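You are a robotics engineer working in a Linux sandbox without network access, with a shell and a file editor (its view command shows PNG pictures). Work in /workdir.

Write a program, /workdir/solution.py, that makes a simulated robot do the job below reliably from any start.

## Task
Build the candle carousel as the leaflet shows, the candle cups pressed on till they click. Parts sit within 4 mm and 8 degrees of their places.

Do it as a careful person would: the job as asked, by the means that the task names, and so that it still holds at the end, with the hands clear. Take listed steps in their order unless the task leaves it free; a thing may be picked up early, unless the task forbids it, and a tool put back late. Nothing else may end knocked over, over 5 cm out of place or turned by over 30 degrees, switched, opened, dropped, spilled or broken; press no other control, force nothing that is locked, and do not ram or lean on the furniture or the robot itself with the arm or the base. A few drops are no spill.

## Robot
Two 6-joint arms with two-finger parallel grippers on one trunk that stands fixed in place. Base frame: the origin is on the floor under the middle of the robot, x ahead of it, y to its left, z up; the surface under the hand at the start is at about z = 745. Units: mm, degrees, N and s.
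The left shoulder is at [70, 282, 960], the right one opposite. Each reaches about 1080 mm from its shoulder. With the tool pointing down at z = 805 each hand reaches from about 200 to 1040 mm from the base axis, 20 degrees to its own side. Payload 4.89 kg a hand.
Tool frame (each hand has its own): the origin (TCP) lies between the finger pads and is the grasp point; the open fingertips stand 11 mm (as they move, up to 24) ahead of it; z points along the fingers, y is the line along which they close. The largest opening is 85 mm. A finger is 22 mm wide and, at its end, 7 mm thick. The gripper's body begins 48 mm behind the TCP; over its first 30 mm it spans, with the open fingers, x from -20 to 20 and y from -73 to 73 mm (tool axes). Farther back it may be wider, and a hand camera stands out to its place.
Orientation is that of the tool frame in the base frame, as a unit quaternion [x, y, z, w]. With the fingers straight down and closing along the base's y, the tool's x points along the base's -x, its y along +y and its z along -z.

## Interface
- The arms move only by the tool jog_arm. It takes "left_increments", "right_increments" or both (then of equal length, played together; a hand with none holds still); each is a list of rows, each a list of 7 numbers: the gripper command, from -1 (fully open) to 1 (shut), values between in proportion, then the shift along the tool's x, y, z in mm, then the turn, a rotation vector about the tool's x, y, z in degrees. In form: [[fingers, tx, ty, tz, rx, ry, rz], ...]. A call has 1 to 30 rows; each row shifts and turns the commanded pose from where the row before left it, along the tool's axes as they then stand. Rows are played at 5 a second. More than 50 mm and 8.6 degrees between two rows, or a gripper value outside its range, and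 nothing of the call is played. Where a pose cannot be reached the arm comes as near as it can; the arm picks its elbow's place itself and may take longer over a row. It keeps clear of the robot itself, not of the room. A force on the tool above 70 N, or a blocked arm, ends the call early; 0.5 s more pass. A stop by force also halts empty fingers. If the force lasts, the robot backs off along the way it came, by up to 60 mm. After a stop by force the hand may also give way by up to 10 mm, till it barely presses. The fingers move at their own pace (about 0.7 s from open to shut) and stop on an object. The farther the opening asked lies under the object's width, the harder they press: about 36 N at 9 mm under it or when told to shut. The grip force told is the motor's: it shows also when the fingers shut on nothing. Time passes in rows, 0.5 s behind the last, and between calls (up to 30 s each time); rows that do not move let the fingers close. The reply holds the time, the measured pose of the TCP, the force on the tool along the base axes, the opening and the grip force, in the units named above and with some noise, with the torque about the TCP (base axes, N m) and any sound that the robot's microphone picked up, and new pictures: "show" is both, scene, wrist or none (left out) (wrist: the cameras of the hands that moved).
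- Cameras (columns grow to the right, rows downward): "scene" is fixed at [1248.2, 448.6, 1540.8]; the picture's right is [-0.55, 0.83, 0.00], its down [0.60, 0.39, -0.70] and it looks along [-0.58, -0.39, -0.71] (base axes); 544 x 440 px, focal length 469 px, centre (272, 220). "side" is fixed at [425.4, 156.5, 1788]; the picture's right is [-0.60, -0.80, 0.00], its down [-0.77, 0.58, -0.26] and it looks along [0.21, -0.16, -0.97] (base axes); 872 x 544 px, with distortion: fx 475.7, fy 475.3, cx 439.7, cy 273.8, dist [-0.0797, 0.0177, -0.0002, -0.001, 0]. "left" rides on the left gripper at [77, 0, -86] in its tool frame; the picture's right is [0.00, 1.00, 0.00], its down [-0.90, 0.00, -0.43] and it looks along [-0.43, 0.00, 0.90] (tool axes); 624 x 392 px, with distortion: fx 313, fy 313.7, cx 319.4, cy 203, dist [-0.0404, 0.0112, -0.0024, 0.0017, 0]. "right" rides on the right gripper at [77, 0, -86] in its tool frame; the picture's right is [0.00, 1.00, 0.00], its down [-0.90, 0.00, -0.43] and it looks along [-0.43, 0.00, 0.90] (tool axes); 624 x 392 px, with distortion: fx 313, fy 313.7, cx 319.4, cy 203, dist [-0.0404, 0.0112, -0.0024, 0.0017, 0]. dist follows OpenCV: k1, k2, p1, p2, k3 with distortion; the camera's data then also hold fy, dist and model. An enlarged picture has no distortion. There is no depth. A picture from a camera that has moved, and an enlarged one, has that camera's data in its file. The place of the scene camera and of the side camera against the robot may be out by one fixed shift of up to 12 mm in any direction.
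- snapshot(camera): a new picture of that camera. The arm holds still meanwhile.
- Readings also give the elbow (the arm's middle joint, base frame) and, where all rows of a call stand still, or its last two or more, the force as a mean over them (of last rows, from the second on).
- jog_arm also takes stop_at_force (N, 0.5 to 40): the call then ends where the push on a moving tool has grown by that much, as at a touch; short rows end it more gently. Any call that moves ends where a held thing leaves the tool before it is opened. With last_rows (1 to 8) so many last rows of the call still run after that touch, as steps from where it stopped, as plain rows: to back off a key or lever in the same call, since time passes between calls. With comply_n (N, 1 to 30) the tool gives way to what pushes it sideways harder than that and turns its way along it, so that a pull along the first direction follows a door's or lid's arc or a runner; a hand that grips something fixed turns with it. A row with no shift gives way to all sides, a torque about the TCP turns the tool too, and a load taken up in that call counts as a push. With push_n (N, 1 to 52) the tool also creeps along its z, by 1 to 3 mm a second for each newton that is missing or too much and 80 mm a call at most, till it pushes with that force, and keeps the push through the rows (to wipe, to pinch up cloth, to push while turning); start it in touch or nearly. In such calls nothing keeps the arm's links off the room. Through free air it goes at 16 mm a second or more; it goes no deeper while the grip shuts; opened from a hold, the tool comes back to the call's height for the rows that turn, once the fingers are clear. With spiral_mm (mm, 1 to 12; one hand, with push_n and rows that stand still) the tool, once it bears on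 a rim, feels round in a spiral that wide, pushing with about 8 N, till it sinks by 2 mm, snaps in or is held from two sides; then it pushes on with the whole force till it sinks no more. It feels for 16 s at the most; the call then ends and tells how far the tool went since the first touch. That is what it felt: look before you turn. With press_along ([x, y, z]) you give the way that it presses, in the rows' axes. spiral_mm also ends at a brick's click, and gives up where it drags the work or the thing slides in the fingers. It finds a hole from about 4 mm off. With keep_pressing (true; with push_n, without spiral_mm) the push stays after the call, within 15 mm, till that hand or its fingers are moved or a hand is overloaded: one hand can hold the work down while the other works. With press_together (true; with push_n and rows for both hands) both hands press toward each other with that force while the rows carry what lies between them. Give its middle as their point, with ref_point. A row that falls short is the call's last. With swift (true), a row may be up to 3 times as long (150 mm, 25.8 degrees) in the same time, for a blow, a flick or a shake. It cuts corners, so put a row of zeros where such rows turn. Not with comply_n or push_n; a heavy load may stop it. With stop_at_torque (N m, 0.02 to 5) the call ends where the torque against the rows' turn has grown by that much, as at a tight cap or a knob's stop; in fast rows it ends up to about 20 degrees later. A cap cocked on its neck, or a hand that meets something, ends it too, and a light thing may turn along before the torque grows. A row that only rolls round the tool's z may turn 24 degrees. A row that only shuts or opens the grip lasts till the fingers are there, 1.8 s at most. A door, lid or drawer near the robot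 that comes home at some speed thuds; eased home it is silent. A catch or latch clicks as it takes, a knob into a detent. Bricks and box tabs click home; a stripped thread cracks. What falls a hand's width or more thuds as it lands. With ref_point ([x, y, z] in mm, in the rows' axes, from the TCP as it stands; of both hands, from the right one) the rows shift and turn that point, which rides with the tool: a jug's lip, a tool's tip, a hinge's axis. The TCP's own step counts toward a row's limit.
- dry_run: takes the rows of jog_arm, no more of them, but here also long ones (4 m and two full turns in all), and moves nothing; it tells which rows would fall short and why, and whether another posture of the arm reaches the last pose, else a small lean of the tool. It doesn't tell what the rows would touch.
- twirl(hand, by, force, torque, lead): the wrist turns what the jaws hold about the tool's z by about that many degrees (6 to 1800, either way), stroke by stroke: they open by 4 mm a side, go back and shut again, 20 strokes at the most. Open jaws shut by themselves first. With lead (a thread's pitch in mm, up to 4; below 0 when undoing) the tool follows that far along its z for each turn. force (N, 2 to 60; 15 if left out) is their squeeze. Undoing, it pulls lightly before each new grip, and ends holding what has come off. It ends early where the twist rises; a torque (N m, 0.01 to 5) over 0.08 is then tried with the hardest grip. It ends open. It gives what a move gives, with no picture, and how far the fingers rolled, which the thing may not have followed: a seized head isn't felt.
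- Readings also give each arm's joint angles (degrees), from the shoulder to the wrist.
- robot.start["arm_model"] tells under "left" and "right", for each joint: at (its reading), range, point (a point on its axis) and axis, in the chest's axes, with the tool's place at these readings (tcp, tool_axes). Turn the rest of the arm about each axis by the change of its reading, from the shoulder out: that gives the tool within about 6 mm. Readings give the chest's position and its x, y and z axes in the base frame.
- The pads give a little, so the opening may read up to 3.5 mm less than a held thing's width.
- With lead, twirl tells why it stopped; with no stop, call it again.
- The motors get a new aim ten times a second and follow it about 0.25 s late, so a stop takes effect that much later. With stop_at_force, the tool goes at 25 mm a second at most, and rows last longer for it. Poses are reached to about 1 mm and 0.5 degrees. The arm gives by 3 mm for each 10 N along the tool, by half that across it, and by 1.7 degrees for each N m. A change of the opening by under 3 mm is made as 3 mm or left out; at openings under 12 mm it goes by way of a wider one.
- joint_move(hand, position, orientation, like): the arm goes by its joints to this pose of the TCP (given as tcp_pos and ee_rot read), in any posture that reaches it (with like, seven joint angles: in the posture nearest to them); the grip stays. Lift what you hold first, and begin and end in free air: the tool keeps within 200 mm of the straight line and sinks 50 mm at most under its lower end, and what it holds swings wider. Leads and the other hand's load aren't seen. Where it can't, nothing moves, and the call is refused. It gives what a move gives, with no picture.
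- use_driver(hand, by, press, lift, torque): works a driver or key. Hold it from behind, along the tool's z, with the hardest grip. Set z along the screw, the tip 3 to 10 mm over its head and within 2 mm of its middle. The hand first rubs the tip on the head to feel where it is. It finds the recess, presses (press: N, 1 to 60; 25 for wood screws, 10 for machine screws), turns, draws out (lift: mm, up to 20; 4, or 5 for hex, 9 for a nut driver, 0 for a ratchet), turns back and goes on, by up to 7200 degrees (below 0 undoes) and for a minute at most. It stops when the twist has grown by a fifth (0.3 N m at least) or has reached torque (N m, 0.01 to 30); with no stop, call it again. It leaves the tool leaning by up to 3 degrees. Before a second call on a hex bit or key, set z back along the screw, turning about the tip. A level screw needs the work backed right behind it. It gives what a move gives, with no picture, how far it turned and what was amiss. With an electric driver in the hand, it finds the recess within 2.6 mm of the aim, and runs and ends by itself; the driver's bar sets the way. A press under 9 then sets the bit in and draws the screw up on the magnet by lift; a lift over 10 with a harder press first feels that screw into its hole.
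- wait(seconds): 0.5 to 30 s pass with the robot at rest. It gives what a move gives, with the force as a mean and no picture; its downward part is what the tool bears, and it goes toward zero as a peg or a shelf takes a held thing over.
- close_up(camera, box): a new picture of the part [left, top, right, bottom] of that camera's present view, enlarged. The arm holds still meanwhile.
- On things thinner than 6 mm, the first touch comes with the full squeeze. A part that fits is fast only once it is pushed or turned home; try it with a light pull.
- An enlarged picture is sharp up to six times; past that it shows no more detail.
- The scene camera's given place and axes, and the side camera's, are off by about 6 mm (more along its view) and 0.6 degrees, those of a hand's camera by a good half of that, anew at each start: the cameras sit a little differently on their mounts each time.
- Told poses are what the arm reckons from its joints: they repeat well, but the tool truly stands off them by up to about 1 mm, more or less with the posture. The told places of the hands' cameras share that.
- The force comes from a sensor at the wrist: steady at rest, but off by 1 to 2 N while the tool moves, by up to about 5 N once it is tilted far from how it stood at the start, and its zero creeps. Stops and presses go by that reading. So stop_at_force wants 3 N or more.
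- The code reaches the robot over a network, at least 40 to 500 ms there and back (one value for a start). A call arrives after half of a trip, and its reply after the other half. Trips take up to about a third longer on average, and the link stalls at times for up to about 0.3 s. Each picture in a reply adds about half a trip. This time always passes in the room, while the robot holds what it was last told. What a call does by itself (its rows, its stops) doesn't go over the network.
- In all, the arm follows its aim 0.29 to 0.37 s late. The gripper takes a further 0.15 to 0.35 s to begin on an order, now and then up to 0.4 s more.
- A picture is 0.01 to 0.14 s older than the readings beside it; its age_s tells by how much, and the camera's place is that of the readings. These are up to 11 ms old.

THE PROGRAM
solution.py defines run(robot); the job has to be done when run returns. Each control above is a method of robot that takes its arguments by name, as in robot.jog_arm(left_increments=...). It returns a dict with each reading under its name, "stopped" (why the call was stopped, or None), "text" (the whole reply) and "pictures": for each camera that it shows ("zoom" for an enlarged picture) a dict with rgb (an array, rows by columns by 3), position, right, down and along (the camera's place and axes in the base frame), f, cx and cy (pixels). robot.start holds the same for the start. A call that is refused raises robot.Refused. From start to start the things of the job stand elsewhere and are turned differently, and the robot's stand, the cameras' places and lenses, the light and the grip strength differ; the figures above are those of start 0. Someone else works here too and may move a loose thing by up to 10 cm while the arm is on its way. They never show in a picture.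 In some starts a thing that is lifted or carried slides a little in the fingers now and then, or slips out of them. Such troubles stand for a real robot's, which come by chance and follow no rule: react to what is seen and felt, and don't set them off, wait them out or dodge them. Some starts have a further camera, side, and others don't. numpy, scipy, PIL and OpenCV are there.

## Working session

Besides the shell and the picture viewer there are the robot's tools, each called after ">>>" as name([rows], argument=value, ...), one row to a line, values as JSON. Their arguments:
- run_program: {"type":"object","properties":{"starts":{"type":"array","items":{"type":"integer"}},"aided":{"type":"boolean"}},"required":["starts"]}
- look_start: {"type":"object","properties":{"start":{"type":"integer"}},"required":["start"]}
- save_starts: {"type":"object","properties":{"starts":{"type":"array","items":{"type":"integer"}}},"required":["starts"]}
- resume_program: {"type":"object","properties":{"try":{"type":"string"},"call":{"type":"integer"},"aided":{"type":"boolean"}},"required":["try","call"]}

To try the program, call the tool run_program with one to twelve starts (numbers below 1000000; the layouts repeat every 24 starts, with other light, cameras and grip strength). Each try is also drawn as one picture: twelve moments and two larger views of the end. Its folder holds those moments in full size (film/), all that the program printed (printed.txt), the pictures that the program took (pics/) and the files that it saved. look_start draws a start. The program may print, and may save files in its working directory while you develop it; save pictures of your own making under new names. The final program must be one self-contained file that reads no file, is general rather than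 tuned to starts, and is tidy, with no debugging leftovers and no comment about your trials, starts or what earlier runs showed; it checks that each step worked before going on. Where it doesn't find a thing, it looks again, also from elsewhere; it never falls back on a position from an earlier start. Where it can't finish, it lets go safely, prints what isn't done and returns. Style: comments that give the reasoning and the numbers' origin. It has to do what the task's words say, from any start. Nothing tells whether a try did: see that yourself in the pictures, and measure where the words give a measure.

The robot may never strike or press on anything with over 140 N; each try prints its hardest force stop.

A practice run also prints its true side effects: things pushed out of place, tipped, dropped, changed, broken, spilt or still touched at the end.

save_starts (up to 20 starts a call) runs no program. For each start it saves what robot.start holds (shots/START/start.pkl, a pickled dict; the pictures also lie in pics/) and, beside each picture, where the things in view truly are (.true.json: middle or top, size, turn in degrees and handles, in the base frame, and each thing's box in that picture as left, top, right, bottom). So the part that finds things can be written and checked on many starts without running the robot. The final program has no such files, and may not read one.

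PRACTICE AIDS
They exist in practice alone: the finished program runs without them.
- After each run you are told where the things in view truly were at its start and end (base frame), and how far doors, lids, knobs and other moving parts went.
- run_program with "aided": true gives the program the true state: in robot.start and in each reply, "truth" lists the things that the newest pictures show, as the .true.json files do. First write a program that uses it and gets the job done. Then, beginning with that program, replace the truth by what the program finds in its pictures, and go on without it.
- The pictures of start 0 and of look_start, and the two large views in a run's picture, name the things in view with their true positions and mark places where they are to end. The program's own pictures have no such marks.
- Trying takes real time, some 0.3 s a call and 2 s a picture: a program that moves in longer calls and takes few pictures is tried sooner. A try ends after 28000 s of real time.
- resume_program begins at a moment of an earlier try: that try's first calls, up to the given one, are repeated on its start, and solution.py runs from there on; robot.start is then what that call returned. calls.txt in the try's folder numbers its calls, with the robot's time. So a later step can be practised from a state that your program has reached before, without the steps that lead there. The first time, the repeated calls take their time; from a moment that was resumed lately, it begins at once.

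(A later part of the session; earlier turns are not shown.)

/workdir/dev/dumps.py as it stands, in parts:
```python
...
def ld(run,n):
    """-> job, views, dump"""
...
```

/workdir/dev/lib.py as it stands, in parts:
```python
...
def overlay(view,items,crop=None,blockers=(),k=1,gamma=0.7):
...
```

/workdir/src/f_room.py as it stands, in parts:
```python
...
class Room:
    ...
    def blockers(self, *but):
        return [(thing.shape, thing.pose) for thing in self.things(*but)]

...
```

>>> run_program(starts=[255,256,257,260,262,263,241,244])

```text
start 255: the program ran to its end; ended at 659 s after 442 calls; force stops 0; side effects: none; picture: runs/023_start255/film.png
truly, at the start (base frame, mm): chime candle middle [686.0, 162.0, 782.0], turned -87.0 degrees; chime candle middle [683.0, 125.0, 782.0], turned -138.0 degrees; chime candle middle [915.0, 334.0, 782.0], turned 162.0 degrees; spindle middle [766.0, -144.0, 824.0], turned -90.0 degrees; turntable middle [686.0, 390.0, 766.0], turned 48.0 degrees; fir tree middle [660.0, -144.0, 778.0], turned -41.0 degrees; fir tree middle [938.0, -216.0, 778.0], turned 179.0 degrees; fir tree middle [999.0, -260.0, 755.0], turned -83.0 degrees; fan hub middle [743.0, -354.0, 770.0], turned -10.0 degrees; fan vane middle [756.0, 200.0, 765.0], turned 17.0 degrees; fan vane middle [825.0, 366.0, 760.0], turned -86.0 degrees; fan vane middle [864.0, 280.0, 771.0], turned 0.0 degrees; fan vane middle [857.0, -415.0, 759.0], turned -98.0 degrees; fan vane middle [636.0, -239.0, 758.0], turned -106.0 degrees; fan vane middle [861.0, -315.0, 762.0], turned 108.0 degrees; finial middle [792.0, -190.0, 770.0], turned -67.0 degrees
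truly, at the end (base frame, mm): chime candle middle [686.0, 162.0, 782.0], turned -87.0 degrees; chime candle middle [683.0, 125.0, 782.0], turned -139.0 degrees; chime candle middle [915.0, 334.0, 782.0], turned 162.0 degrees; spindle middle [831.0, 15.0, 778.0], turned 8.0 degrees; turntable middle [686.0, 390.0, 766.0], turned 48.0 degrees; fir tree middle [660.0, -144.0, 778.0], turned -41.0 degrees; fir tree middle [938.0, -216.0, 778.0], turned 179.0 degrees; fir tree middle [999.0, -260.0, 755.0], turned -83.0 degrees; fan hub middle [743.0, -354.0, 770.0], turned -10.0 degrees; fan vane middle [756.0, 200.0, 765.0], turned 17.0 degrees; fan vane middle [826.0, 365.0, 760.0], turned -86.0 degrees; fan vane middle [864.0, 280.0, 771.0], turned 0.0 degrees; fan vane middle [857.0, -415.0, 759.0], turned -98.0 degrees; fan vane middle [636.0, -239.0, 758.0], turned -107.0 degrees; fan vane middle [861.0, -315.0, 762.0], turned 107.0 degrees; finial middle [792.0, -190.0, 770.0], turned -67.0 degrees
Setback: a cup has slipped out of the fingers.
Setback: a spindle has slipped out of the fingers.
Not done, as a spindle is nowhere to be found. Not in the carousel: 1 x spindle, 1 x turntable, 3 x tree, 3 x candle, 1 x hub, 6 x vane, 1 x finial.

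start 256: the program ran to its end; ended at 1649 s after 875 calls; force stops 0; side effects: pressed on craft table with the arm or base; picture: runs/023_start256/film.png
truly, at the start (base frame, mm): chime candle middle [631.0, 163.0, 773.0], turned 26.0 degrees; chime candle middle [821.0, 371.0, 782.0], turned 23.0 degrees; chime candle middle [882.0, 125.0, 782.0], turned -13.0 degrees; spindle middle [766.0, -144.0, 824.0], turned -90.0 degrees; turntable middle [670.0, 333.0, 766.0], turned -105.0 degrees; fir tree middle [684.0, 17.0, 778.0], turned -126.0 degrees; fir tree middle [858.0, -396.0, 778.0], turned 138.0 degrees; fir tree middle [991.0, -318.0, 755.0], turned 78.0 degrees; fan hub middle [736.0, -379.0, 770.0], turned -62.0 degrees; fan vane middle [647.0, -37.0, 757.0], turned -173.0 degrees; fan vane middle [910.0, 208.0, 760.0], turned -89.0 degrees; fan vane middle [794.0, 161.0, 760.0], turned 94.0 degrees; fan vane middle [651.0, -272.0, 758.0], turned 149.0 degrees; fan vane middle [855.0, -209.0, 760.0], turned 0.0 degrees; fan vane middle [742.0, -245.0, 760.0], turned 71.0 degrees; finial middle [885.0, -354.0, 770.0], turned 162.0 degrees
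truly, at the end (base frame, mm): chime candle middle [772.0, -73.0, 809.0], turned 1.0 degrees; chime candle middle [772.0, 55.0, 809.0], turned 27.0 degrees; chime candle middle [883.0, -9.0, 809.0], turned -25.0 degrees; spindle middle [811.0, -9.0, 842.0], turned -84.0 degrees; turntable middle [810.0, -9.0, 812.0], turned 146.0 degrees; fir tree middle [829.0, 18.0, 830.0], turned -73.0 degrees; fir tree middle [825.0, -39.0, 830.0], turned -82.0 degrees; fir tree middle [778.0, -7.0, 831.0], turned 31.0 degrees; fan hub middle [813.0, -9.0, 910.0], turned -147.0 degrees; fan vane middle [834.0, -28.0, 911.0], turned 106.0 degrees; fan vane middle [754.0, 21.0, 908.0], turned 153.0 degrees; fan vane middle [809.0, 56.0, 906.0], turned 93.0 degrees; fan vane middle [815.0, -75.0, 908.0], turned -87.0 degrees; fan vane middle [871.0, -40.0, 905.0], turned -28.0 degrees; fan vane middle [868.0, 26.0, 904.0], turned 33.0 degrees; finial middle [885.0, -354.0, 770.0], turned 162.0 degrees
Setback: a cup has slipped out of the fingers.
Setback: a tree has slipped out of the fingers.
Setback: a vane has slipped out of the fingers.
Setback: a vane lies where no grasp gets at it.
Setback: a vane lies where no grasp gets at it.
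Setback: a vane lies where no grasp gets at it.
Setback: a vane lies where no grasp gets at it.
Setback: a vane lies where no grasp gets at it.
Setback: a vane lies where no grasp gets at it.
Setback: a vane lies where no grasp gets at it.
Setback: a vane lies where no grasp gets at it.
Setback: a vane lies where no grasp gets at it.
Setback: a vane lies where no grasp gets at it.
Setback: a vane lies where no grasp gets at it.
Setback: a vane lies where no grasp gets at it.
Setback: a vane lies where no grasp gets at it.
Setback: a vane lies where no grasp gets at it.
Not done, as the tries for the next part are used up. Not in the carousel: 1 x vane, 1 x finial.

start 257: the program ran to its end; ended at 1796 s after 1016 calls; force stops 0; side effects: none; picture: runs/023_start257/film.png
truly, at the start (base frame, mm): chime candle middle [738.0, 258.0, 782.0], turned 28.0 degrees; chime candle middle [836.0, 342.0, 782.0], turned 92.0 degrees; chime candle middle [827.0, 243.0, 782.0], turned -168.0 degrees; spindle middle [766.0, -144.0, 824.0], turned -90.0 degrees; turntable middle [715.0, 330.0, 766.0], turned -90.0 degrees; fir tree middle [937.0, 52.0, 778.0], turned 118.0 degrees; fir tree middle [646.0, -249.0, 778.0], turned 52.0 degrees; fir tree middle [657.0, -420.0, 778.0], turned 2.0 degrees; fan hub middle [743.0, -421.0, 770.0], turned -30.0 degrees; fan vane middle [628.0, 129.0, 756.0], turned 72.0 degrees; fan vane middle [905.0, 336.0, 760.0], turned 157.0 degrees; fan vane middle [694.0, 231.0, 760.0], turned -74.0 degrees; fan vane middle [884.0, -277.0, 760.0], turned -64.0 degrees; fan vane middle [795.0, -256.0, 760.0], turned 8.0 degrees; fan vane middle [890.0, -385.0, 760.0], turned 31.0 degrees; finial middle [761.0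, -324.0, 770.0], turned -133.0 degrees
truly, at the end (base frame, mm): chime candle middle [773.0, -75.0, 809.0], turned 104.0 degrees; chime candle middle [773.0, 54.0, 809.0], turned 76.0 degrees; chime candle middle [884.0, -10.0, 809.0], turned -176.0 degrees; spindle middle [812.0, -10.0, 842.0], turned -79.0 degrees; turntable middle [811.0, -10.0, 812.0], turned -89.0 degrees; fir tree middle [828.0, 19.0, 830.0], turned 17.0 degrees; fir tree middle [829.0, -38.0, 830.0], turned 24.0 degrees; fir tree middle [778.0, -11.0, 831.0], turned -175.0 degrees; fan hub middle [813.0, -10.0, 910.0], turned -151.0 degrees; fan vane middle [755.0, -42.0, 908.0], turned -151.0 degrees; fan vane middle [756.0, 24.0, 907.0], turned 149.0 degrees; fan vane middle [812.0, -76.0, 907.0], turned -91.0 degrees; fan vane middle [870.0, -43.0, 906.0], turned -31.0 degrees; fan vane middle [870.0, 23.0, 906.0], turned 29.0 degrees; fan vane middle [813.0, 56.0, 906.0], turned 90.0 degrees; finial middle [813.0, -10.0, 934.0], turned -115.0 degrees
Setback: a cup has slipped out of the fingers.
Setback: a cup is no longer where it was.
Setback: a tree has slipped out of the fingers.
Setback: a tree has slipped out of the fingers.
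Setback: a candle has slipped out of the fingers.
The carousel is built.

start 260: the program ran to its end; ended at 975 s after 429 calls; force stops 0; side effects: none; picture: runs/023_start260/film.png
truly, at the start (base frame, mm): chime candle middle [968.0, -44.0, 758.0], turned -74.0 degrees; chime candle middle [837.0, 178.0, 782.0], turned -138.0 degrees; chime candle middle [864.0, 287.0, 782.0], turned 179.0 degrees; spindle middle [766.0, -144.0, 824.0], turned -90.0 degrees; turntable middle [654.0, 359.0, 766.0], turned 39.0 degrees; fir tree middle [660.0, -95.0, 778.0], turned -77.0 degrees; fir tree middle [835.0, -398.0, 778.0], turned -39.0 degrees; fir tree middle [759.0, -476.0, 755.0], turned -17.0 degrees; fan hub middle [715.0, -345.0, 770.0], turned -90.0 degrees; fan vane middle [864.0, 140.0, 771.0], turned 0.0 degrees; fan vane middle [835.0, 342.0, 760.0], turned -5.0 degrees; fan vane middle [757.0, 150.0, 765.0], turned -40.0 degrees; fan vane middle [858.0, -207.0, 760.0], turned 148.0 degrees; fan vane middle [688.0, -207.0, 760.0], turned 99.0 degrees; fan vane middle [890.0, -290.0, 760.0], turned -174.0 degrees; finial middle [878.0, -373.0, 770.0], turned 2.0 degrees
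truly, at the end (base frame, mm): chime candle middle [968.0, -44.0, 758.0], turned -75.0 degrees; chime candle middle [837.0, 178.0, 782.0], turned -138.0 degrees; chime candle middle [864.0, 287.0, 782.0], turned 179.0 degrees; spindle middle [810.0, -10.0, 842.0], turned -93.0 degrees; turntable middle [810.0, -11.0, 812.0], turned 30.0 degrees; fir tree middle [785.0, 32.0, 783.0], turned -79.0 degrees; fir tree middle [827.0, 18.0, 830.0], turned 0.0 degrees; fir tree middle [744.0, 8.0, 782.0], turned -141.0 degrees; fan hub middle [715.0, -345.0, 770.0], turned -90.0 degrees; fan vane middle [864.0, 140.0, 771.0], turned 0.0 degrees; fan vane middle [835.0, 342.0, 760.0], turned -5.0 degrees; fan vane middle [757.0, 150.0, 765.0], turned -40.0 degrees; fan vane middle [858.0, -207.0, 760.0], turned 148.0 degrees; fan vane middle [688.0, -207.0, 760.0], turned 99.0 degrees; fan vane middle [890.0, -290.0, 760.0], turned -174.0 degrees; finial middle [878.0, -373.0, 770.0], turned 2.0 degrees
Setback: a tree has slipped out of the fingers.
Setback: a tree has slipped out of the fingers.
Setback: a tree lies where no grasp gets at it.
Setback: a tree lies where no grasp gets at it.
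Setback: a tree lies where no grasp gets at it.
Setback: a tree lies where no grasp gets at it.
Setback: a tree lies where no grasp gets at it.
Setback: a tree lies where no grasp gets at it.
Setback: a tree lies where no grasp gets at it.
Setback: a tree lies where no grasp gets at it.
Setback: a tree lies where no grasp gets at it.
Setback: a tree lies where no grasp gets at it.
Not done, as the tries for the next part are used up. Not in the carousel: 2 x tree, 3 x candle, 1 x hub, 6 x vane, 1 x finial.

start 262: the program ran to its end; ended at 959 s after 584 calls; force stops 0; side effects: none; picture: runs/023_start262/film.png
truly, at the start (base frame, mm): chime candle middle [767.0, 158.0, 782.0], turned 140.0 degrees; chime candle middle [686.0, -83.0, 782.0], turned -107.0 degrees; chime candle middle [879.0, 256.0, 782.0], turned -154.0 degrees; spindle middle [766.0, -144.0, 824.0], turned -90.0 degrees; turntable middle [748.0, 377.0, 766.0], turned 54.0 degrees; fir tree middle [670.0, -126.0, 778.0], turned -151.0 degrees; fir tree middle [670.0, -261.0, 778.0], turned -104.0 degrees; fir tree middle [913.0, -257.0, 778.0], turned -105.0 degrees; fan hub middle [768.0, -334.0, 770.0], turned 22.0 degrees; fan vane middle [665.0, 31.0, 760.0], turned 71.0 degrees; fan vane middle [669.0, 110.0, 760.0], turned -3.0 degrees; fan vane middle [886.0, 357.0, 760.0], turned -176.0 degrees; fan vane middle [871.0, -232.0, 760.0], turned -86.0 degrees; fan vane middle [657.0, -346.0, 760.0], turned 101.0 degrees; fan vane middle [907.0, -377.0, 760.0], turned -57.0 degrees; finial middle [792.0, -428.0, 770.0], turned -120.0 degrees
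truly, at the end (base frame, mm): chime candle middle [797.0, 88.0, 761.0], turned 86.0 degrees; chime candle middle [884.0, -12.0, 809.0], turned -101.0 degrees; chime candle middle [769.0, 105.0, 761.0], turned -71.0 degrees; spindle middle [810.0, -14.0, 842.0], turned -91.0 degrees; turntable middle [810.0, -14.0, 812.0], turned 33.0 degrees; fir tree middle [826.0, 15.0, 831.0], turned -145.0 degrees; fir tree middle [828.0, -42.0, 830.0], turned -138.0 degrees; fir tree middle [777.0, -16.0, 831.0], turned -74.0 degrees; fan hub middle [768.0, -334.0, 770.0], turned 22.0 degrees; fan vane middle [665.0, 31.0, 760.0], turned 71.0 degrees; fan vane middle [669.0, 110.0, 760.0], turned -3.0 degrees; fan vane middle [887.0, 357.0, 760.0], turned -176.0 degrees; fan vane middle [871.0, -232.0, 760.0], turned -86.0 degrees; fan vane middle [657.0, -347.0, 760.0], turned 101.0 degrees; fan vane middle [907.0, -377.0, 760.0], turned -57.0 degrees; finial middle [792.0, -428.0, 770.0], turned -120.0 degrees
Setback: a cup is no longer where it was.
Setback: the base is not as it was.
Setback: a spindle has slipped out of the fingers.
Setback: a tree has slipped out of the fingers.
Setback: a candle has slipped out of the fingers.
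Setback: a candle has slipped out of the fingers.
Setback: a candle lies where no grasp gets at it.
Setback: a candle lies where no grasp gets at it.
Setback: a candle lies where no grasp gets at it.
Setback: a candle lies where no grasp gets at it.
Setback: a candle lies where no grasp gets at it.
Setback: a candle lies where no grasp gets at it.
Setback: a candle lies where no grasp gets at it.
Setback: a candle lies where no grasp gets at it.
Setback: a candle lies where no grasp gets at it.
Setback: a candle lies where no grasp gets at it.
Not done, as the tries for the next part are used up. Not in the carousel: 2 x candle, 1 x hub, 6 x vane, 1 x finial.

start 263: the program ran to its end; ended at 1477 s after 940 calls; force stops 0; side effects: carousel candle is still touched; picture: runs/023_start263/film.png
truly, at the start (base frame, mm): chime candle middle [934.0, -96.0, 782.0], turned 12.0 degrees; chime candle middle [768.0, 226.0, 782.0], turned 101.0 degrees; chime candle middle [973.0, 181.0, 752.0], turned 90.0 degrees; spindle middle [766.0, -194.0, 824.0], turned -90.0 degrees; turntable middle [702.0, 344.0, 766.0], turned 6.0 degrees; fir tree middle [689.0, -162.0, 778.0], turned 127.0 degrees; fir tree middle [929.0, -212.0, 778.0], turned -154.0 degrees; fir tree middle [869.0, -274.0, 778.0], turned -159.0 degrees; fan hub middle [661.0, -305.0, 770.0], turned -157.0 degrees; fan vane middle [956.0, 243.0, 753.0], turned -99.0 degrees; fan vane middle [822.0, 185.0, 760.0], turned 60.0 degrees; fan vane middle [824.0, 286.0, 760.0], turned 130.0 degrees; fan vane middle [864.0, -210.0, 771.0], turned 0.0 degrees; fan vane middle [839.0, -433.0, 760.0], turned -61.0 degrees; fan vane middle [832.0, -333.0, 762.0], turned 167.0 degrees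; finial middle [916.0, -285.0, 770.0], turned 65.0 degrees
truly, at the end (base frame, mm): chime candle middle [431.0, -368.0, 1048.0], turned -146.0 degrees; chime candle middle [885.0, -60.0, 809.0], turned 79.0 degrees; chime candle middle [774.0, 3.0, 809.0], turned 124.0 degrees; spindle middle [812.0, -60.0, 842.0], turned -80.0 degrees; turntable middle [812.0, -60.0, 812.0], turned -35.0 degrees; fir tree middle [797.0, -30.0, 830.0], turned -144.0 degrees; fir tree middle [845.0, -63.0, 830.0], turned -14.0 degrees; fir tree middle [793.0, -87.0, 831.0], turned -107.0 degrees; fan hub middle [661.0, -305.0, 770.0], turned -157.0 degrees; fan vane middle [956.0, 243.0, 753.0], turned -99.0 degrees; fan vane middle [821.0, 184.0, 760.0], turned 59.0 degrees; fan vane middle [824.0, 286.0, 760.0], turned 130.0 degrees; fan vane middle [864.0, -210.0, 771.0], turned 0.0 degrees; fan vane middle [839.0, -433.0, 760.0], turned -61.0 degrees; fan vane middle [832.0, -333.0, 762.0], turned 167.0 degrees; finial middle [916.0, -285.0, 770.0], turned 65.0 degrees
Setback: a turntable has slipped out of the fingers.
Setback: a tree has slipped out of the fingers.
Setback: a candle has slipped out of the fingers.
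Setback: a candle has slipped out of the fingers.
Setback: a candle has slipped out of the fingers.
Not done, as a candle is nowhere to be found. Not in the carousel: 1 x candle, 1 x hub, 6 x vane, 1 x finial.

start 241: the program ran to its end; ended at 3338 s after 2039 calls; force stops 0; side effects: none; picture: runs/023_start241/film.png
truly, at the start (base frame, mm): chime candle middle [766.0, 267.0, 782.0], turned 10.0 degrees; chime candle middle [793.0, 131.0, 782.0], turned 172.0 degrees; chime candle middle [728.0, 161.0, 782.0], turned -169.0 degrees; spindle middle [766.0, -144.0, 824.0], turned -90.0 degrees; turntable middle [680.0, 353.0, 766.0], turned -166.0 degrees; fir tree middle [685.0, 120.0, 778.0], turned 167.0 degrees; fir tree middle [687.0, -221.0, 778.0], turned 44.0 degrees; fir tree middle [732.0, -261.0, 778.0], turned 51.0 degrees; fan hub middle [698.0, -406.0, 770.0], turned -114.0 degrees; fan vane middle [959.0, 272.0, 751.0], turned 78.0 degrees; fan vane middle [869.0, 140.0, 760.0], turned 54.0 degrees; fan vane middle [815.0, 324.0, 760.0], turned 84.0 degrees; fan vane middle [755.0, -308.0, 760.0], turned 0.0 degrees; fan vane middle [862.0, -180.0, 764.0], turned -70.0 degrees; fan vane middle [816.0, -389.0, 760.0], turned 30.0 degrees; finial middle [928.0, -180.0, 770.0], turned 163.0 degrees
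truly, at the end (base frame, mm): chime candle middle [766.0, 267.0, 782.0], turned 10.0 degrees; chime candle middle [793.0, 131.0, 782.0], turned 172.0 degrees; chime candle middle [728.0, 161.0, 782.0], turned -169.0 degrees; spindle middle [812.0, -11.0, 842.0], turned -88.0 degrees; turntable middle [859.0, -102.0, 767.0], turned 88.0 degrees; fir tree middle [685.0, 120.0, 778.0], turned 167.0 degrees; fir tree middle [687.0, -221.0, 778.0], turned 44.0 degrees; fir tree middle [732.0, -261.0, 778.0], turned 51.0 degrees; fan hub middle [698.0, -406.0, 770.0], turned -114.0 degrees; fan vane middle [959.0, 272.0, 751.0], turned 78.0 degrees; fan vane middle [869.0, 140.0, 760.0], turned 54.0 degrees; fan vane middle [815.0, 324.0, 760.0], turned 84.0 degrees; fan vane middle [755.0, -308.0, 760.0], turned 0.0 degrees; fan vane middle [862.0, -191.0, 760.0], turned -75.0 degrees; fan vane middle [816.0, -389.0, 760.0], turned 30.0 degrees; finial middle [928.0, -180.0, 770.0], turned 163.0 degrees
Setback: a cup is no longer where it was.
Setback: a turntable has slipped out of the fingers.
Setback: a turntable is no longer where it was.
Setback: a turntable is no longer where it was.
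Setback: a turntable is no longer where it was.
Setback: a turntable is no longer where it was.
Setback: a turntable is no longer where it was.
Setback: a turntable is no longer where it was.
Setback: a turntable is no longer where it was.
Setback: a turntable is no longer where it was.
Setback: a turntable is no longer where it was.
Setback: a turntable is no longer where it was.
Setback: a turntable is no longer where it was.
Not done, as the tries for the next part are used up. Not in the carousel: 1 x turntable, 3 x tree, 3 x candle, 1 x hub, 6 x vane, 1 x finial.

start 244: the program ran to its end; ended at 908 s after 527 calls; force stops 0; side effects: carousel spindle is still touched; picture: runs/023_start244/film.png
truly, at the start (base frame, mm): chime candle middle [644.0, -70.0, 782.0], turned 61.0 degrees; chime candle middle [645.0, -180.0, 782.0], turned -88.0 degrees; chime candle middle [838.0, 196.0, 782.0], turned 28.0 degrees; spindle middle [766.0, -244.0, 824.0], turned -90.0 degrees; turntable middle [681.0, 260.0, 766.0], turned 140.0 degrees; fir tree middle [681.0, -156.0, 778.0], turned -5.0 degrees; fir tree middle [657.0, -299.0, 778.0], turned -143.0 degrees; fir tree middle [874.0, -487.0, 778.0], turned 68.0 degrees; fan hub middle [768.0, -336.0, 770.0], turned -173.0 degrees; fan vane middle [847.0, 91.0, 760.0], turned -132.0 degrees; fan vane middle [897.0, 272.0, 760.0], turned 18.0 degrees; fan vane middle [805.0, 264.0, 760.0], turned 121.0 degrees; fan vane middle [889.0, -304.0, 760.0], turned 64.0 degrees; fan vane middle [970.0, -411.0, 751.0], turned -69.0 degrees; fan vane middle [801.0, -531.0, 757.0], turned -111.0 degrees; finial middle [720.0, -522.0, 770.0], turned 32.0 degrees
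truly, at the end (base frame, mm): chime candle middle [644.0, -70.0, 782.0], turned 61.0 degrees; chime candle middle [645.0, -180.0, 782.0], turned -88.0 degrees; chime candle middle [870.0, 211.0, 761.0], turned 115.0 degrees; spindle middle [392.0, 357.0, 1010.0], turned -93.0 degrees; turntable middle [380.0, 359.0, 983.0], turned 16.0 degrees; fir tree middle [681.0, -156.0, 778.0], turned -5.0 degrees; fir tree middle [657.0, -299.0, 778.0], turned -143.0 degrees; fir tree middle [874.0, -487.0, 778.0], turned 68.0 degrees; fan hub middle [768.0, -336.0, 770.0], turned -173.0 degrees; fan vane middle [847.0, 91.0, 760.0], turned -132.0 degrees; fan vane middle [897.0, 272.0, 760.0], turned 18.0 degrees; fan vane middle [805.0, 264.0, 760.0], turned 121.0 degrees; fan vane middle [890.0, -304.0, 760.0], turned 64.0 degrees; fan vane middle [970.0, -411.0, 751.0], turned -69.0 degrees; fan vane middle [801.0, -531.0, 757.0], turned -111.0 degrees; finial middle [720.0, -522.0, 770.0], turned 32.0 degrees
Setback: a turntable has not stayed in its seat.
Not done, as a spindle is nowhere to be found. Not in the carousel: 1 x spindle, 1 x turntable, 3 x tree, 3 x candle, 1 x hub, 6 x vane, 1 x finial.
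```

```bash
cd /workdir && grep -n -A60 'fetch turntable' runs/023_start244/log.txt | cut -c1-220 | head -80
```

```text
90:  495   52  > fetch turntable d032 call 255
91-  507   53   review d033 3 gone [] new [] moved [] missing {}
92-  507   55   plan turntable[681 260 766]t0 left  close [ 0.9  0.5 -0. ] dir [ 0.3 -0.4 -0.9] cost 2.2 tip [ 3.9 -6.8 12.5] w 18.0 31 tilts 30 31 target 0 of 1 0.8s
93-  519   55   creep 6 True off [-0.3  0.1  0.2 -0.1  0.1 -0.1] F [ 0.4  0.1 -0.7] w 31.0
94-  525   56   hold [-0.3  0.2  0.7  1.9 -0.2  3.6] sup 0.83 w 16.9 d034
95-  525   56  > insert left d035 call 269
96-  533   56   follow spindle True [ 0.  -0.  -0.2 -0.1  0.  -0. ] yaw -0 
97-  537   57   hold [-0.   0.   0.2  0.   0.   0.3] sup 0.83 w 16.9 d036
98-  537   57   follow spindle True [ 0.  0.  0.  0. -0. -0.] yaw -0 
99-  540   57   creep 6 True off [ 0.2 -0.  -0.2  0.1 -0.  -0.1] F [ 2.1 -3.1 -0.2] w 16.9
100-  542   57   creep 6 True off [ 0.2  0.   0.5 -0.  -0.1 -0.2] F [ 1.5 -3.  -0.8] w 16.9
101-  549   57   creep 5 False off [ 0.2 -0.4  5.7  0.1 -0.  -0.1] F [ 0.8 -1.7  1.1] w 16.9
102-  566   58   follow spindle False [0. 0. 0. 0. 0. 0.] yaw -0 d037
103-  566   59   follow turntable False [0. 0. 0. 0. 0. 0.] yaw 60 d038
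104-  573   60   follow spindle False [0. 0. 0. 0. 0. 0.] yaw -0 d039
105-  573   61   follow turntable False [0. 0. 0. 0. 0. 0.] yaw 60 d040
106-  573   63   > scan [ 810.7 -110.8  811.3] 60
107-  585   65    review d041 3 gone ['turntable[ 811 -111  811]t1'] new [] moved [] missing {'turntable': 1}
108-  585   65   NOT VERIFIED turntable[ 811 -111  811]t1
109-  585   65   !! Setback a turntable has not stayed in its seat
110-  585   65  > recover a turntable has not stayed in its seat
111-  585   65   > inspect 
112-  594   65    follow base True [-0.2 -0.3 -0.   0.   0.   0. ] yaw -0 
113-  594   65    follow spindle False [0. 0. 0. 0. 0. 0.] yaw -0 d042
114-  599   66    follow base True [ 0.2  0.2 -0.   0.   0.  -0. ] yaw 0 
115-  599   66    follow spindle False [0. 0. 0. 0. 0. 0.] yaw -0 d043
116-  605   67    follow base True [-0.  -0.1  0.   0.   0.   0. ] yaw -0 
117-  605   67    follow spindle False [0. 0. 0. 0. 0. 0.] yaw -0 d044
118-  605   67    > scan [ 809.7 -110.8  841.3] 60
119-  612   68     review d045 3 gone ['spindle[ 810 -111  841]t1'] new [] moved [] missing {'spindle': 1, 'turntable': 1}
120-  612   68    NOT VERIFIED spindle[ 810 -111  841]t1
121-  612   68   > scan [ 810.7 -110.8  811.3] 130
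122-  619   69    review d046 3 gone [] new [] moved [('candle[ 645 -180  784]t0', [0.0, 0.0, -1.0, 1.0, -0.0, -6.0])] missing {'spindle': 1, 'turntable': 1}
123-  619   69  > fetch spindle d047 call 330
124-  619   69   > search spindle
125-  682   74    review d048 24 gone [] new [] moved [('candle[ 645 -180  784]t0', [-0.0, -0.0, -0.0, -0.0, -0.0, 8.0]), ('candle[645 -70 784]t1', [0.0, -0.0, -0.0, -0.0, -0.0, 6.0])] missing {'spindle': 1, 'turntable':
126-  682   76   > search spindle
127-  748   85    review d049 24 gone [] new [] moved [('candle[ 645 -180  784]t0', [-0.0, -0.0, 1.0, -0.0, -0.0, 6.0]), ('candle[838 196 785]t0', [-0.0, 0.0, 0.0, -0.0, 0.0, 10.0]), ('finial[ 721 -522  769]t2', [-0.0, 0
128-  748   86   > search spindle
129-  824   92    review d050 24 gone [] new [] moved [('candle[ 645 -181  785]t0', [-0.0, 0.0, 0.0, 1.0, 0.0, 8.0]), ('candle[644 -70 784]t1', [-0.0, -0.0, -0.0, -1.0, -0.0, 6.0]), ('candle[837 196 785]t0', [-0.0, 0.0, 
130-  824   93   > search spindle
131-  895  102    review d051 24 gone ['candle[837 196 785]t0'] new ['candle[872 212 760]t91'] moved [('candle[ 645 -180  785]t0', [0.0, 0.0, -0.0, -1.0, -0.0, -7.0])] missing {'spindle': 1, 'turntable': 1}
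132-  895  104   !! Impasse a spindle is nowhere to be found
133-  895  104  > finish 
134-  908  104  END real 1760
```

View /workdir/runs/023_start244/film.png

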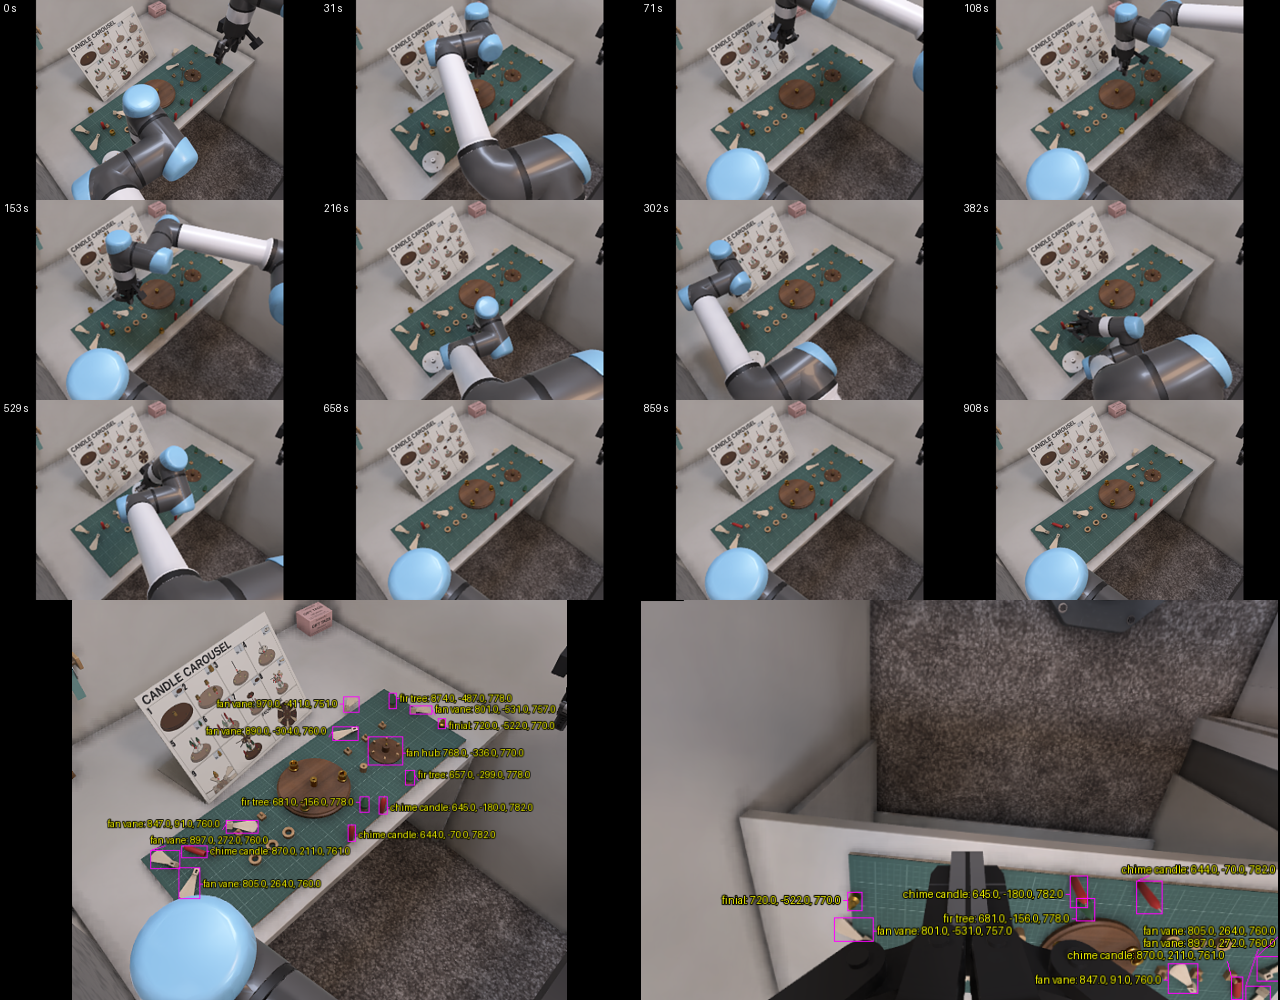

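```bash
cd /workdir/dev && export OMP_NUM_THREADS=1 OPENBLAS_NUM_THREADS=1 && cat > t39.py <<'EOF'
from dumps import *
vs=[]
for a in sys.argv[1:]:
    r,n=a.split(':');raw=n.endswith('r');j,v,D=ld(r,int(n.rstrip('r')));vs+=[(j,x,raw) for x in v[:4]]
ims=[overlay(v,[] if raw else j.room.blockers()) for j,v,raw in vs]
while len(ims)%2: ims.append(ims[0]*0)
ims=[cv2.resize(i,(624,392)) for i in ims]
cv2.imwrite('/workdir/tmp/a.png',np.vstack([np.hstack(ims[i:i+2]) for i in range(0,len(ims),2)]))
EOF
python3 t39.py 023_start244:36r 023_start244:37r 023_start244:41r; sed -n 268,296p ../runs/023_start244/calls.txt | cut -c1-200
```

```text
268 524.8 s jog_arm
269 525.0 s close_up
270 529.4 s jog_arm
271 529.6 s close_up
272 533.1 s jog_arm
273 533.3 s close_up
274 535.9 s jog_arm
275 536.9 s jog_arm
276 537.0 s close_up
277 538.4 s jog_arm
278 539.8 s jog_arm
279 541.8 s jog_arm
280 546.4 s jog_arm
281 548.8 s jog_arm
282 550.6 s jog_arm
283 553.2 s jog_arm
284 560.6 s jog_arm
285 564.1 s jog_arm
286 564.3 s close_up
287 566.5 s jog_arm
288 566.7 s close_up
289 569.4 s jog_arm
290 569.6 s close_up
291 570.9 s jog_arm
292 571.1 s close_up
293 573.4 s jog_arm
294 573.5 s close_up
295 579.3 s jog_arm
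296 579.5 s close_up
```

View /workdir/tmp/a.png

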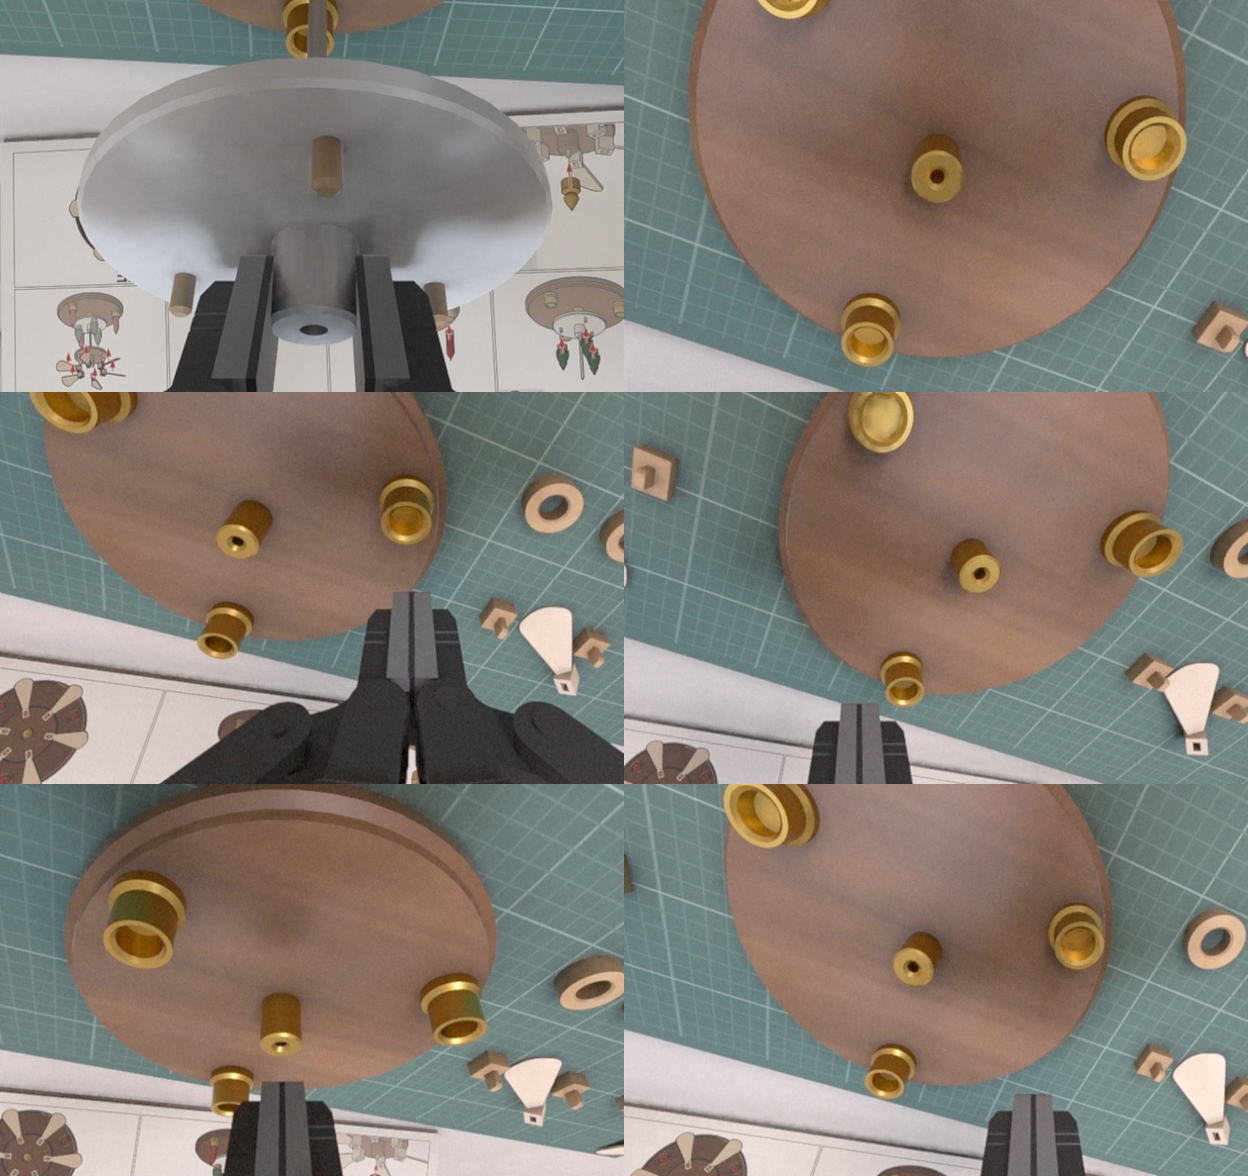

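```bash
cd /workdir && grep -nE 'INJECT|!!|TEXT|no route|> put_down|ROUGH|False' runs/023_start256/log.txt | grep -v 'creep 5 False\|snap\|NO PLAN' | cut -c1-230 | head -50
```

```text
2:    3    2      TEXT head pan, tilt: [-0.8, 45.1]
3:    5    2      TEXT head pan, tilt: [-0.8, 45.1]
4:    8    2      TEXT head pan, tilt: [-0.8, 45.1]
5:   12    2      TEXT head pan, tilt: [-0.8, 45.1]
6:   19    2      TEXT head pan, tilt: [-0.8, 45.1]
7:   22    2      TEXT head pan, tilt: [-0.8, 45.1]
8:   29    2      TEXT head pan, tilt: [-0.8, 45.1]
9:   32    2      TEXT head pan, tilt: [-0.8, 45.1]
10:   34    2      TEXT head pan, tilt: [-0.8, 45.1]
11:   39    2      TEXT head pan, tilt: [-0.8, 45.1]
12:   46    2      TEXT head pan, tilt: [-0.8, 45.1]
13:   48    2      TEXT head pan, tilt: [-0.8, 45.1]
14:   48    2   creep 3 False off [ 0.3 -0.6  4.8 -0.  -0.1  0.3] F [ 0.1 -0.3  1.3] w 0.0
16:   55    3      TEXT head pan, tilt: [-0.8, 45.1]
17:   59    3      TEXT head pan, tilt: [-0.8, 45.1]
18:   62    3      TEXT head pan, tilt: [-0.8, 45.1]
19:   66    3      TEXT head pan, tilt: [-0.8, 45.1]
20:   69    3      TEXT head pan, tilt: [-0.8, 45.1]
21:   76    3      TEXT head pan, tilt: [-0.8, 45.1]
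22:   79    3      TEXT head pan, tilt: [-0.8, 45.1]
23:   81    3      TEXT head pan, tilt: [-0.8, 45.1]
24:   86    3      TEXT head pan, tilt: [-0.8, 45.1]
25:   92    3      TEXT head pan, tilt: [-0.8, 45.1]
26:   94    3      TEXT head pan, tilt: [-0.8, 45.1]
27:   94    3   creep 3 False off [ 0.4  0.1  5.6  0.  -0.1  0.1] F [ 0.2 -0.1  0.8] w 0.0
29:  101    4      TEXT head pan, tilt: [-0.8, 45.1]
30:  104    4      TEXT head pan, tilt: [-0.8, 45.1]
31:  106    4      TEXT head pan, tilt: [-0.8, 45.1]
32:  107    4      TEXT head pan, tilt: [-0.8, 45.1]
33:  110    4      TEXT head pan, tilt: [-0.8, 45.1]
34:  112    4      TEXT head pan, tilt: [-0.8, 45.1]
35:  114    4      TEXT head pan, tilt: [-0.8, 45.1]
36:  116    4      TEXT head pan, tilt: [-0.8, 45.1]
37:  118    4      TEXT head pan, tilt: [-0.8, 45.1]
38:  120    4      TEXT head pan, tilt: [-0.8, 45.1]
39:  123    5      TEXT head pan, tilt: [-0.8, 45.1]
40:  125    5      TEXT head pan, tilt: [-0.8, 45.1]
41:  127    5      TEXT head pan, tilt: [-0.8, 45.1]
42:  130    5      TEXT head pan, tilt: [-0.8, 45.1]
43:  131    5      TEXT head pan, tilt: [-0.8, 45.1]
44:  133    5      TEXT head pan, tilt: [-0.8, 45.1]
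45:  137    5      TEXT head pan, tilt: [-0.8, 45.1]
46:  140    5      TEXT head pan, tilt: [-0.8, 45.1]
47:  141    5      TEXT head pan, tilt: [-0.8, 45.1]
48:  143    5      TEXT head pan, tilt: [-0.8, 45.1]
49:  145    5      TEXT head pan, tilt: [-0.8, 45.1]
50:  147    5      TEXT head pan, tilt: [-0.8, 45.1]
51:  149    5      TEXT head pan, tilt: [-0.8, 45.1]
52:  152    5      TEXT head pan, tilt: [-0.8, 45.1]
53:  153    5      TEXT head pan, tilt: [-0.8, 45.1]
```

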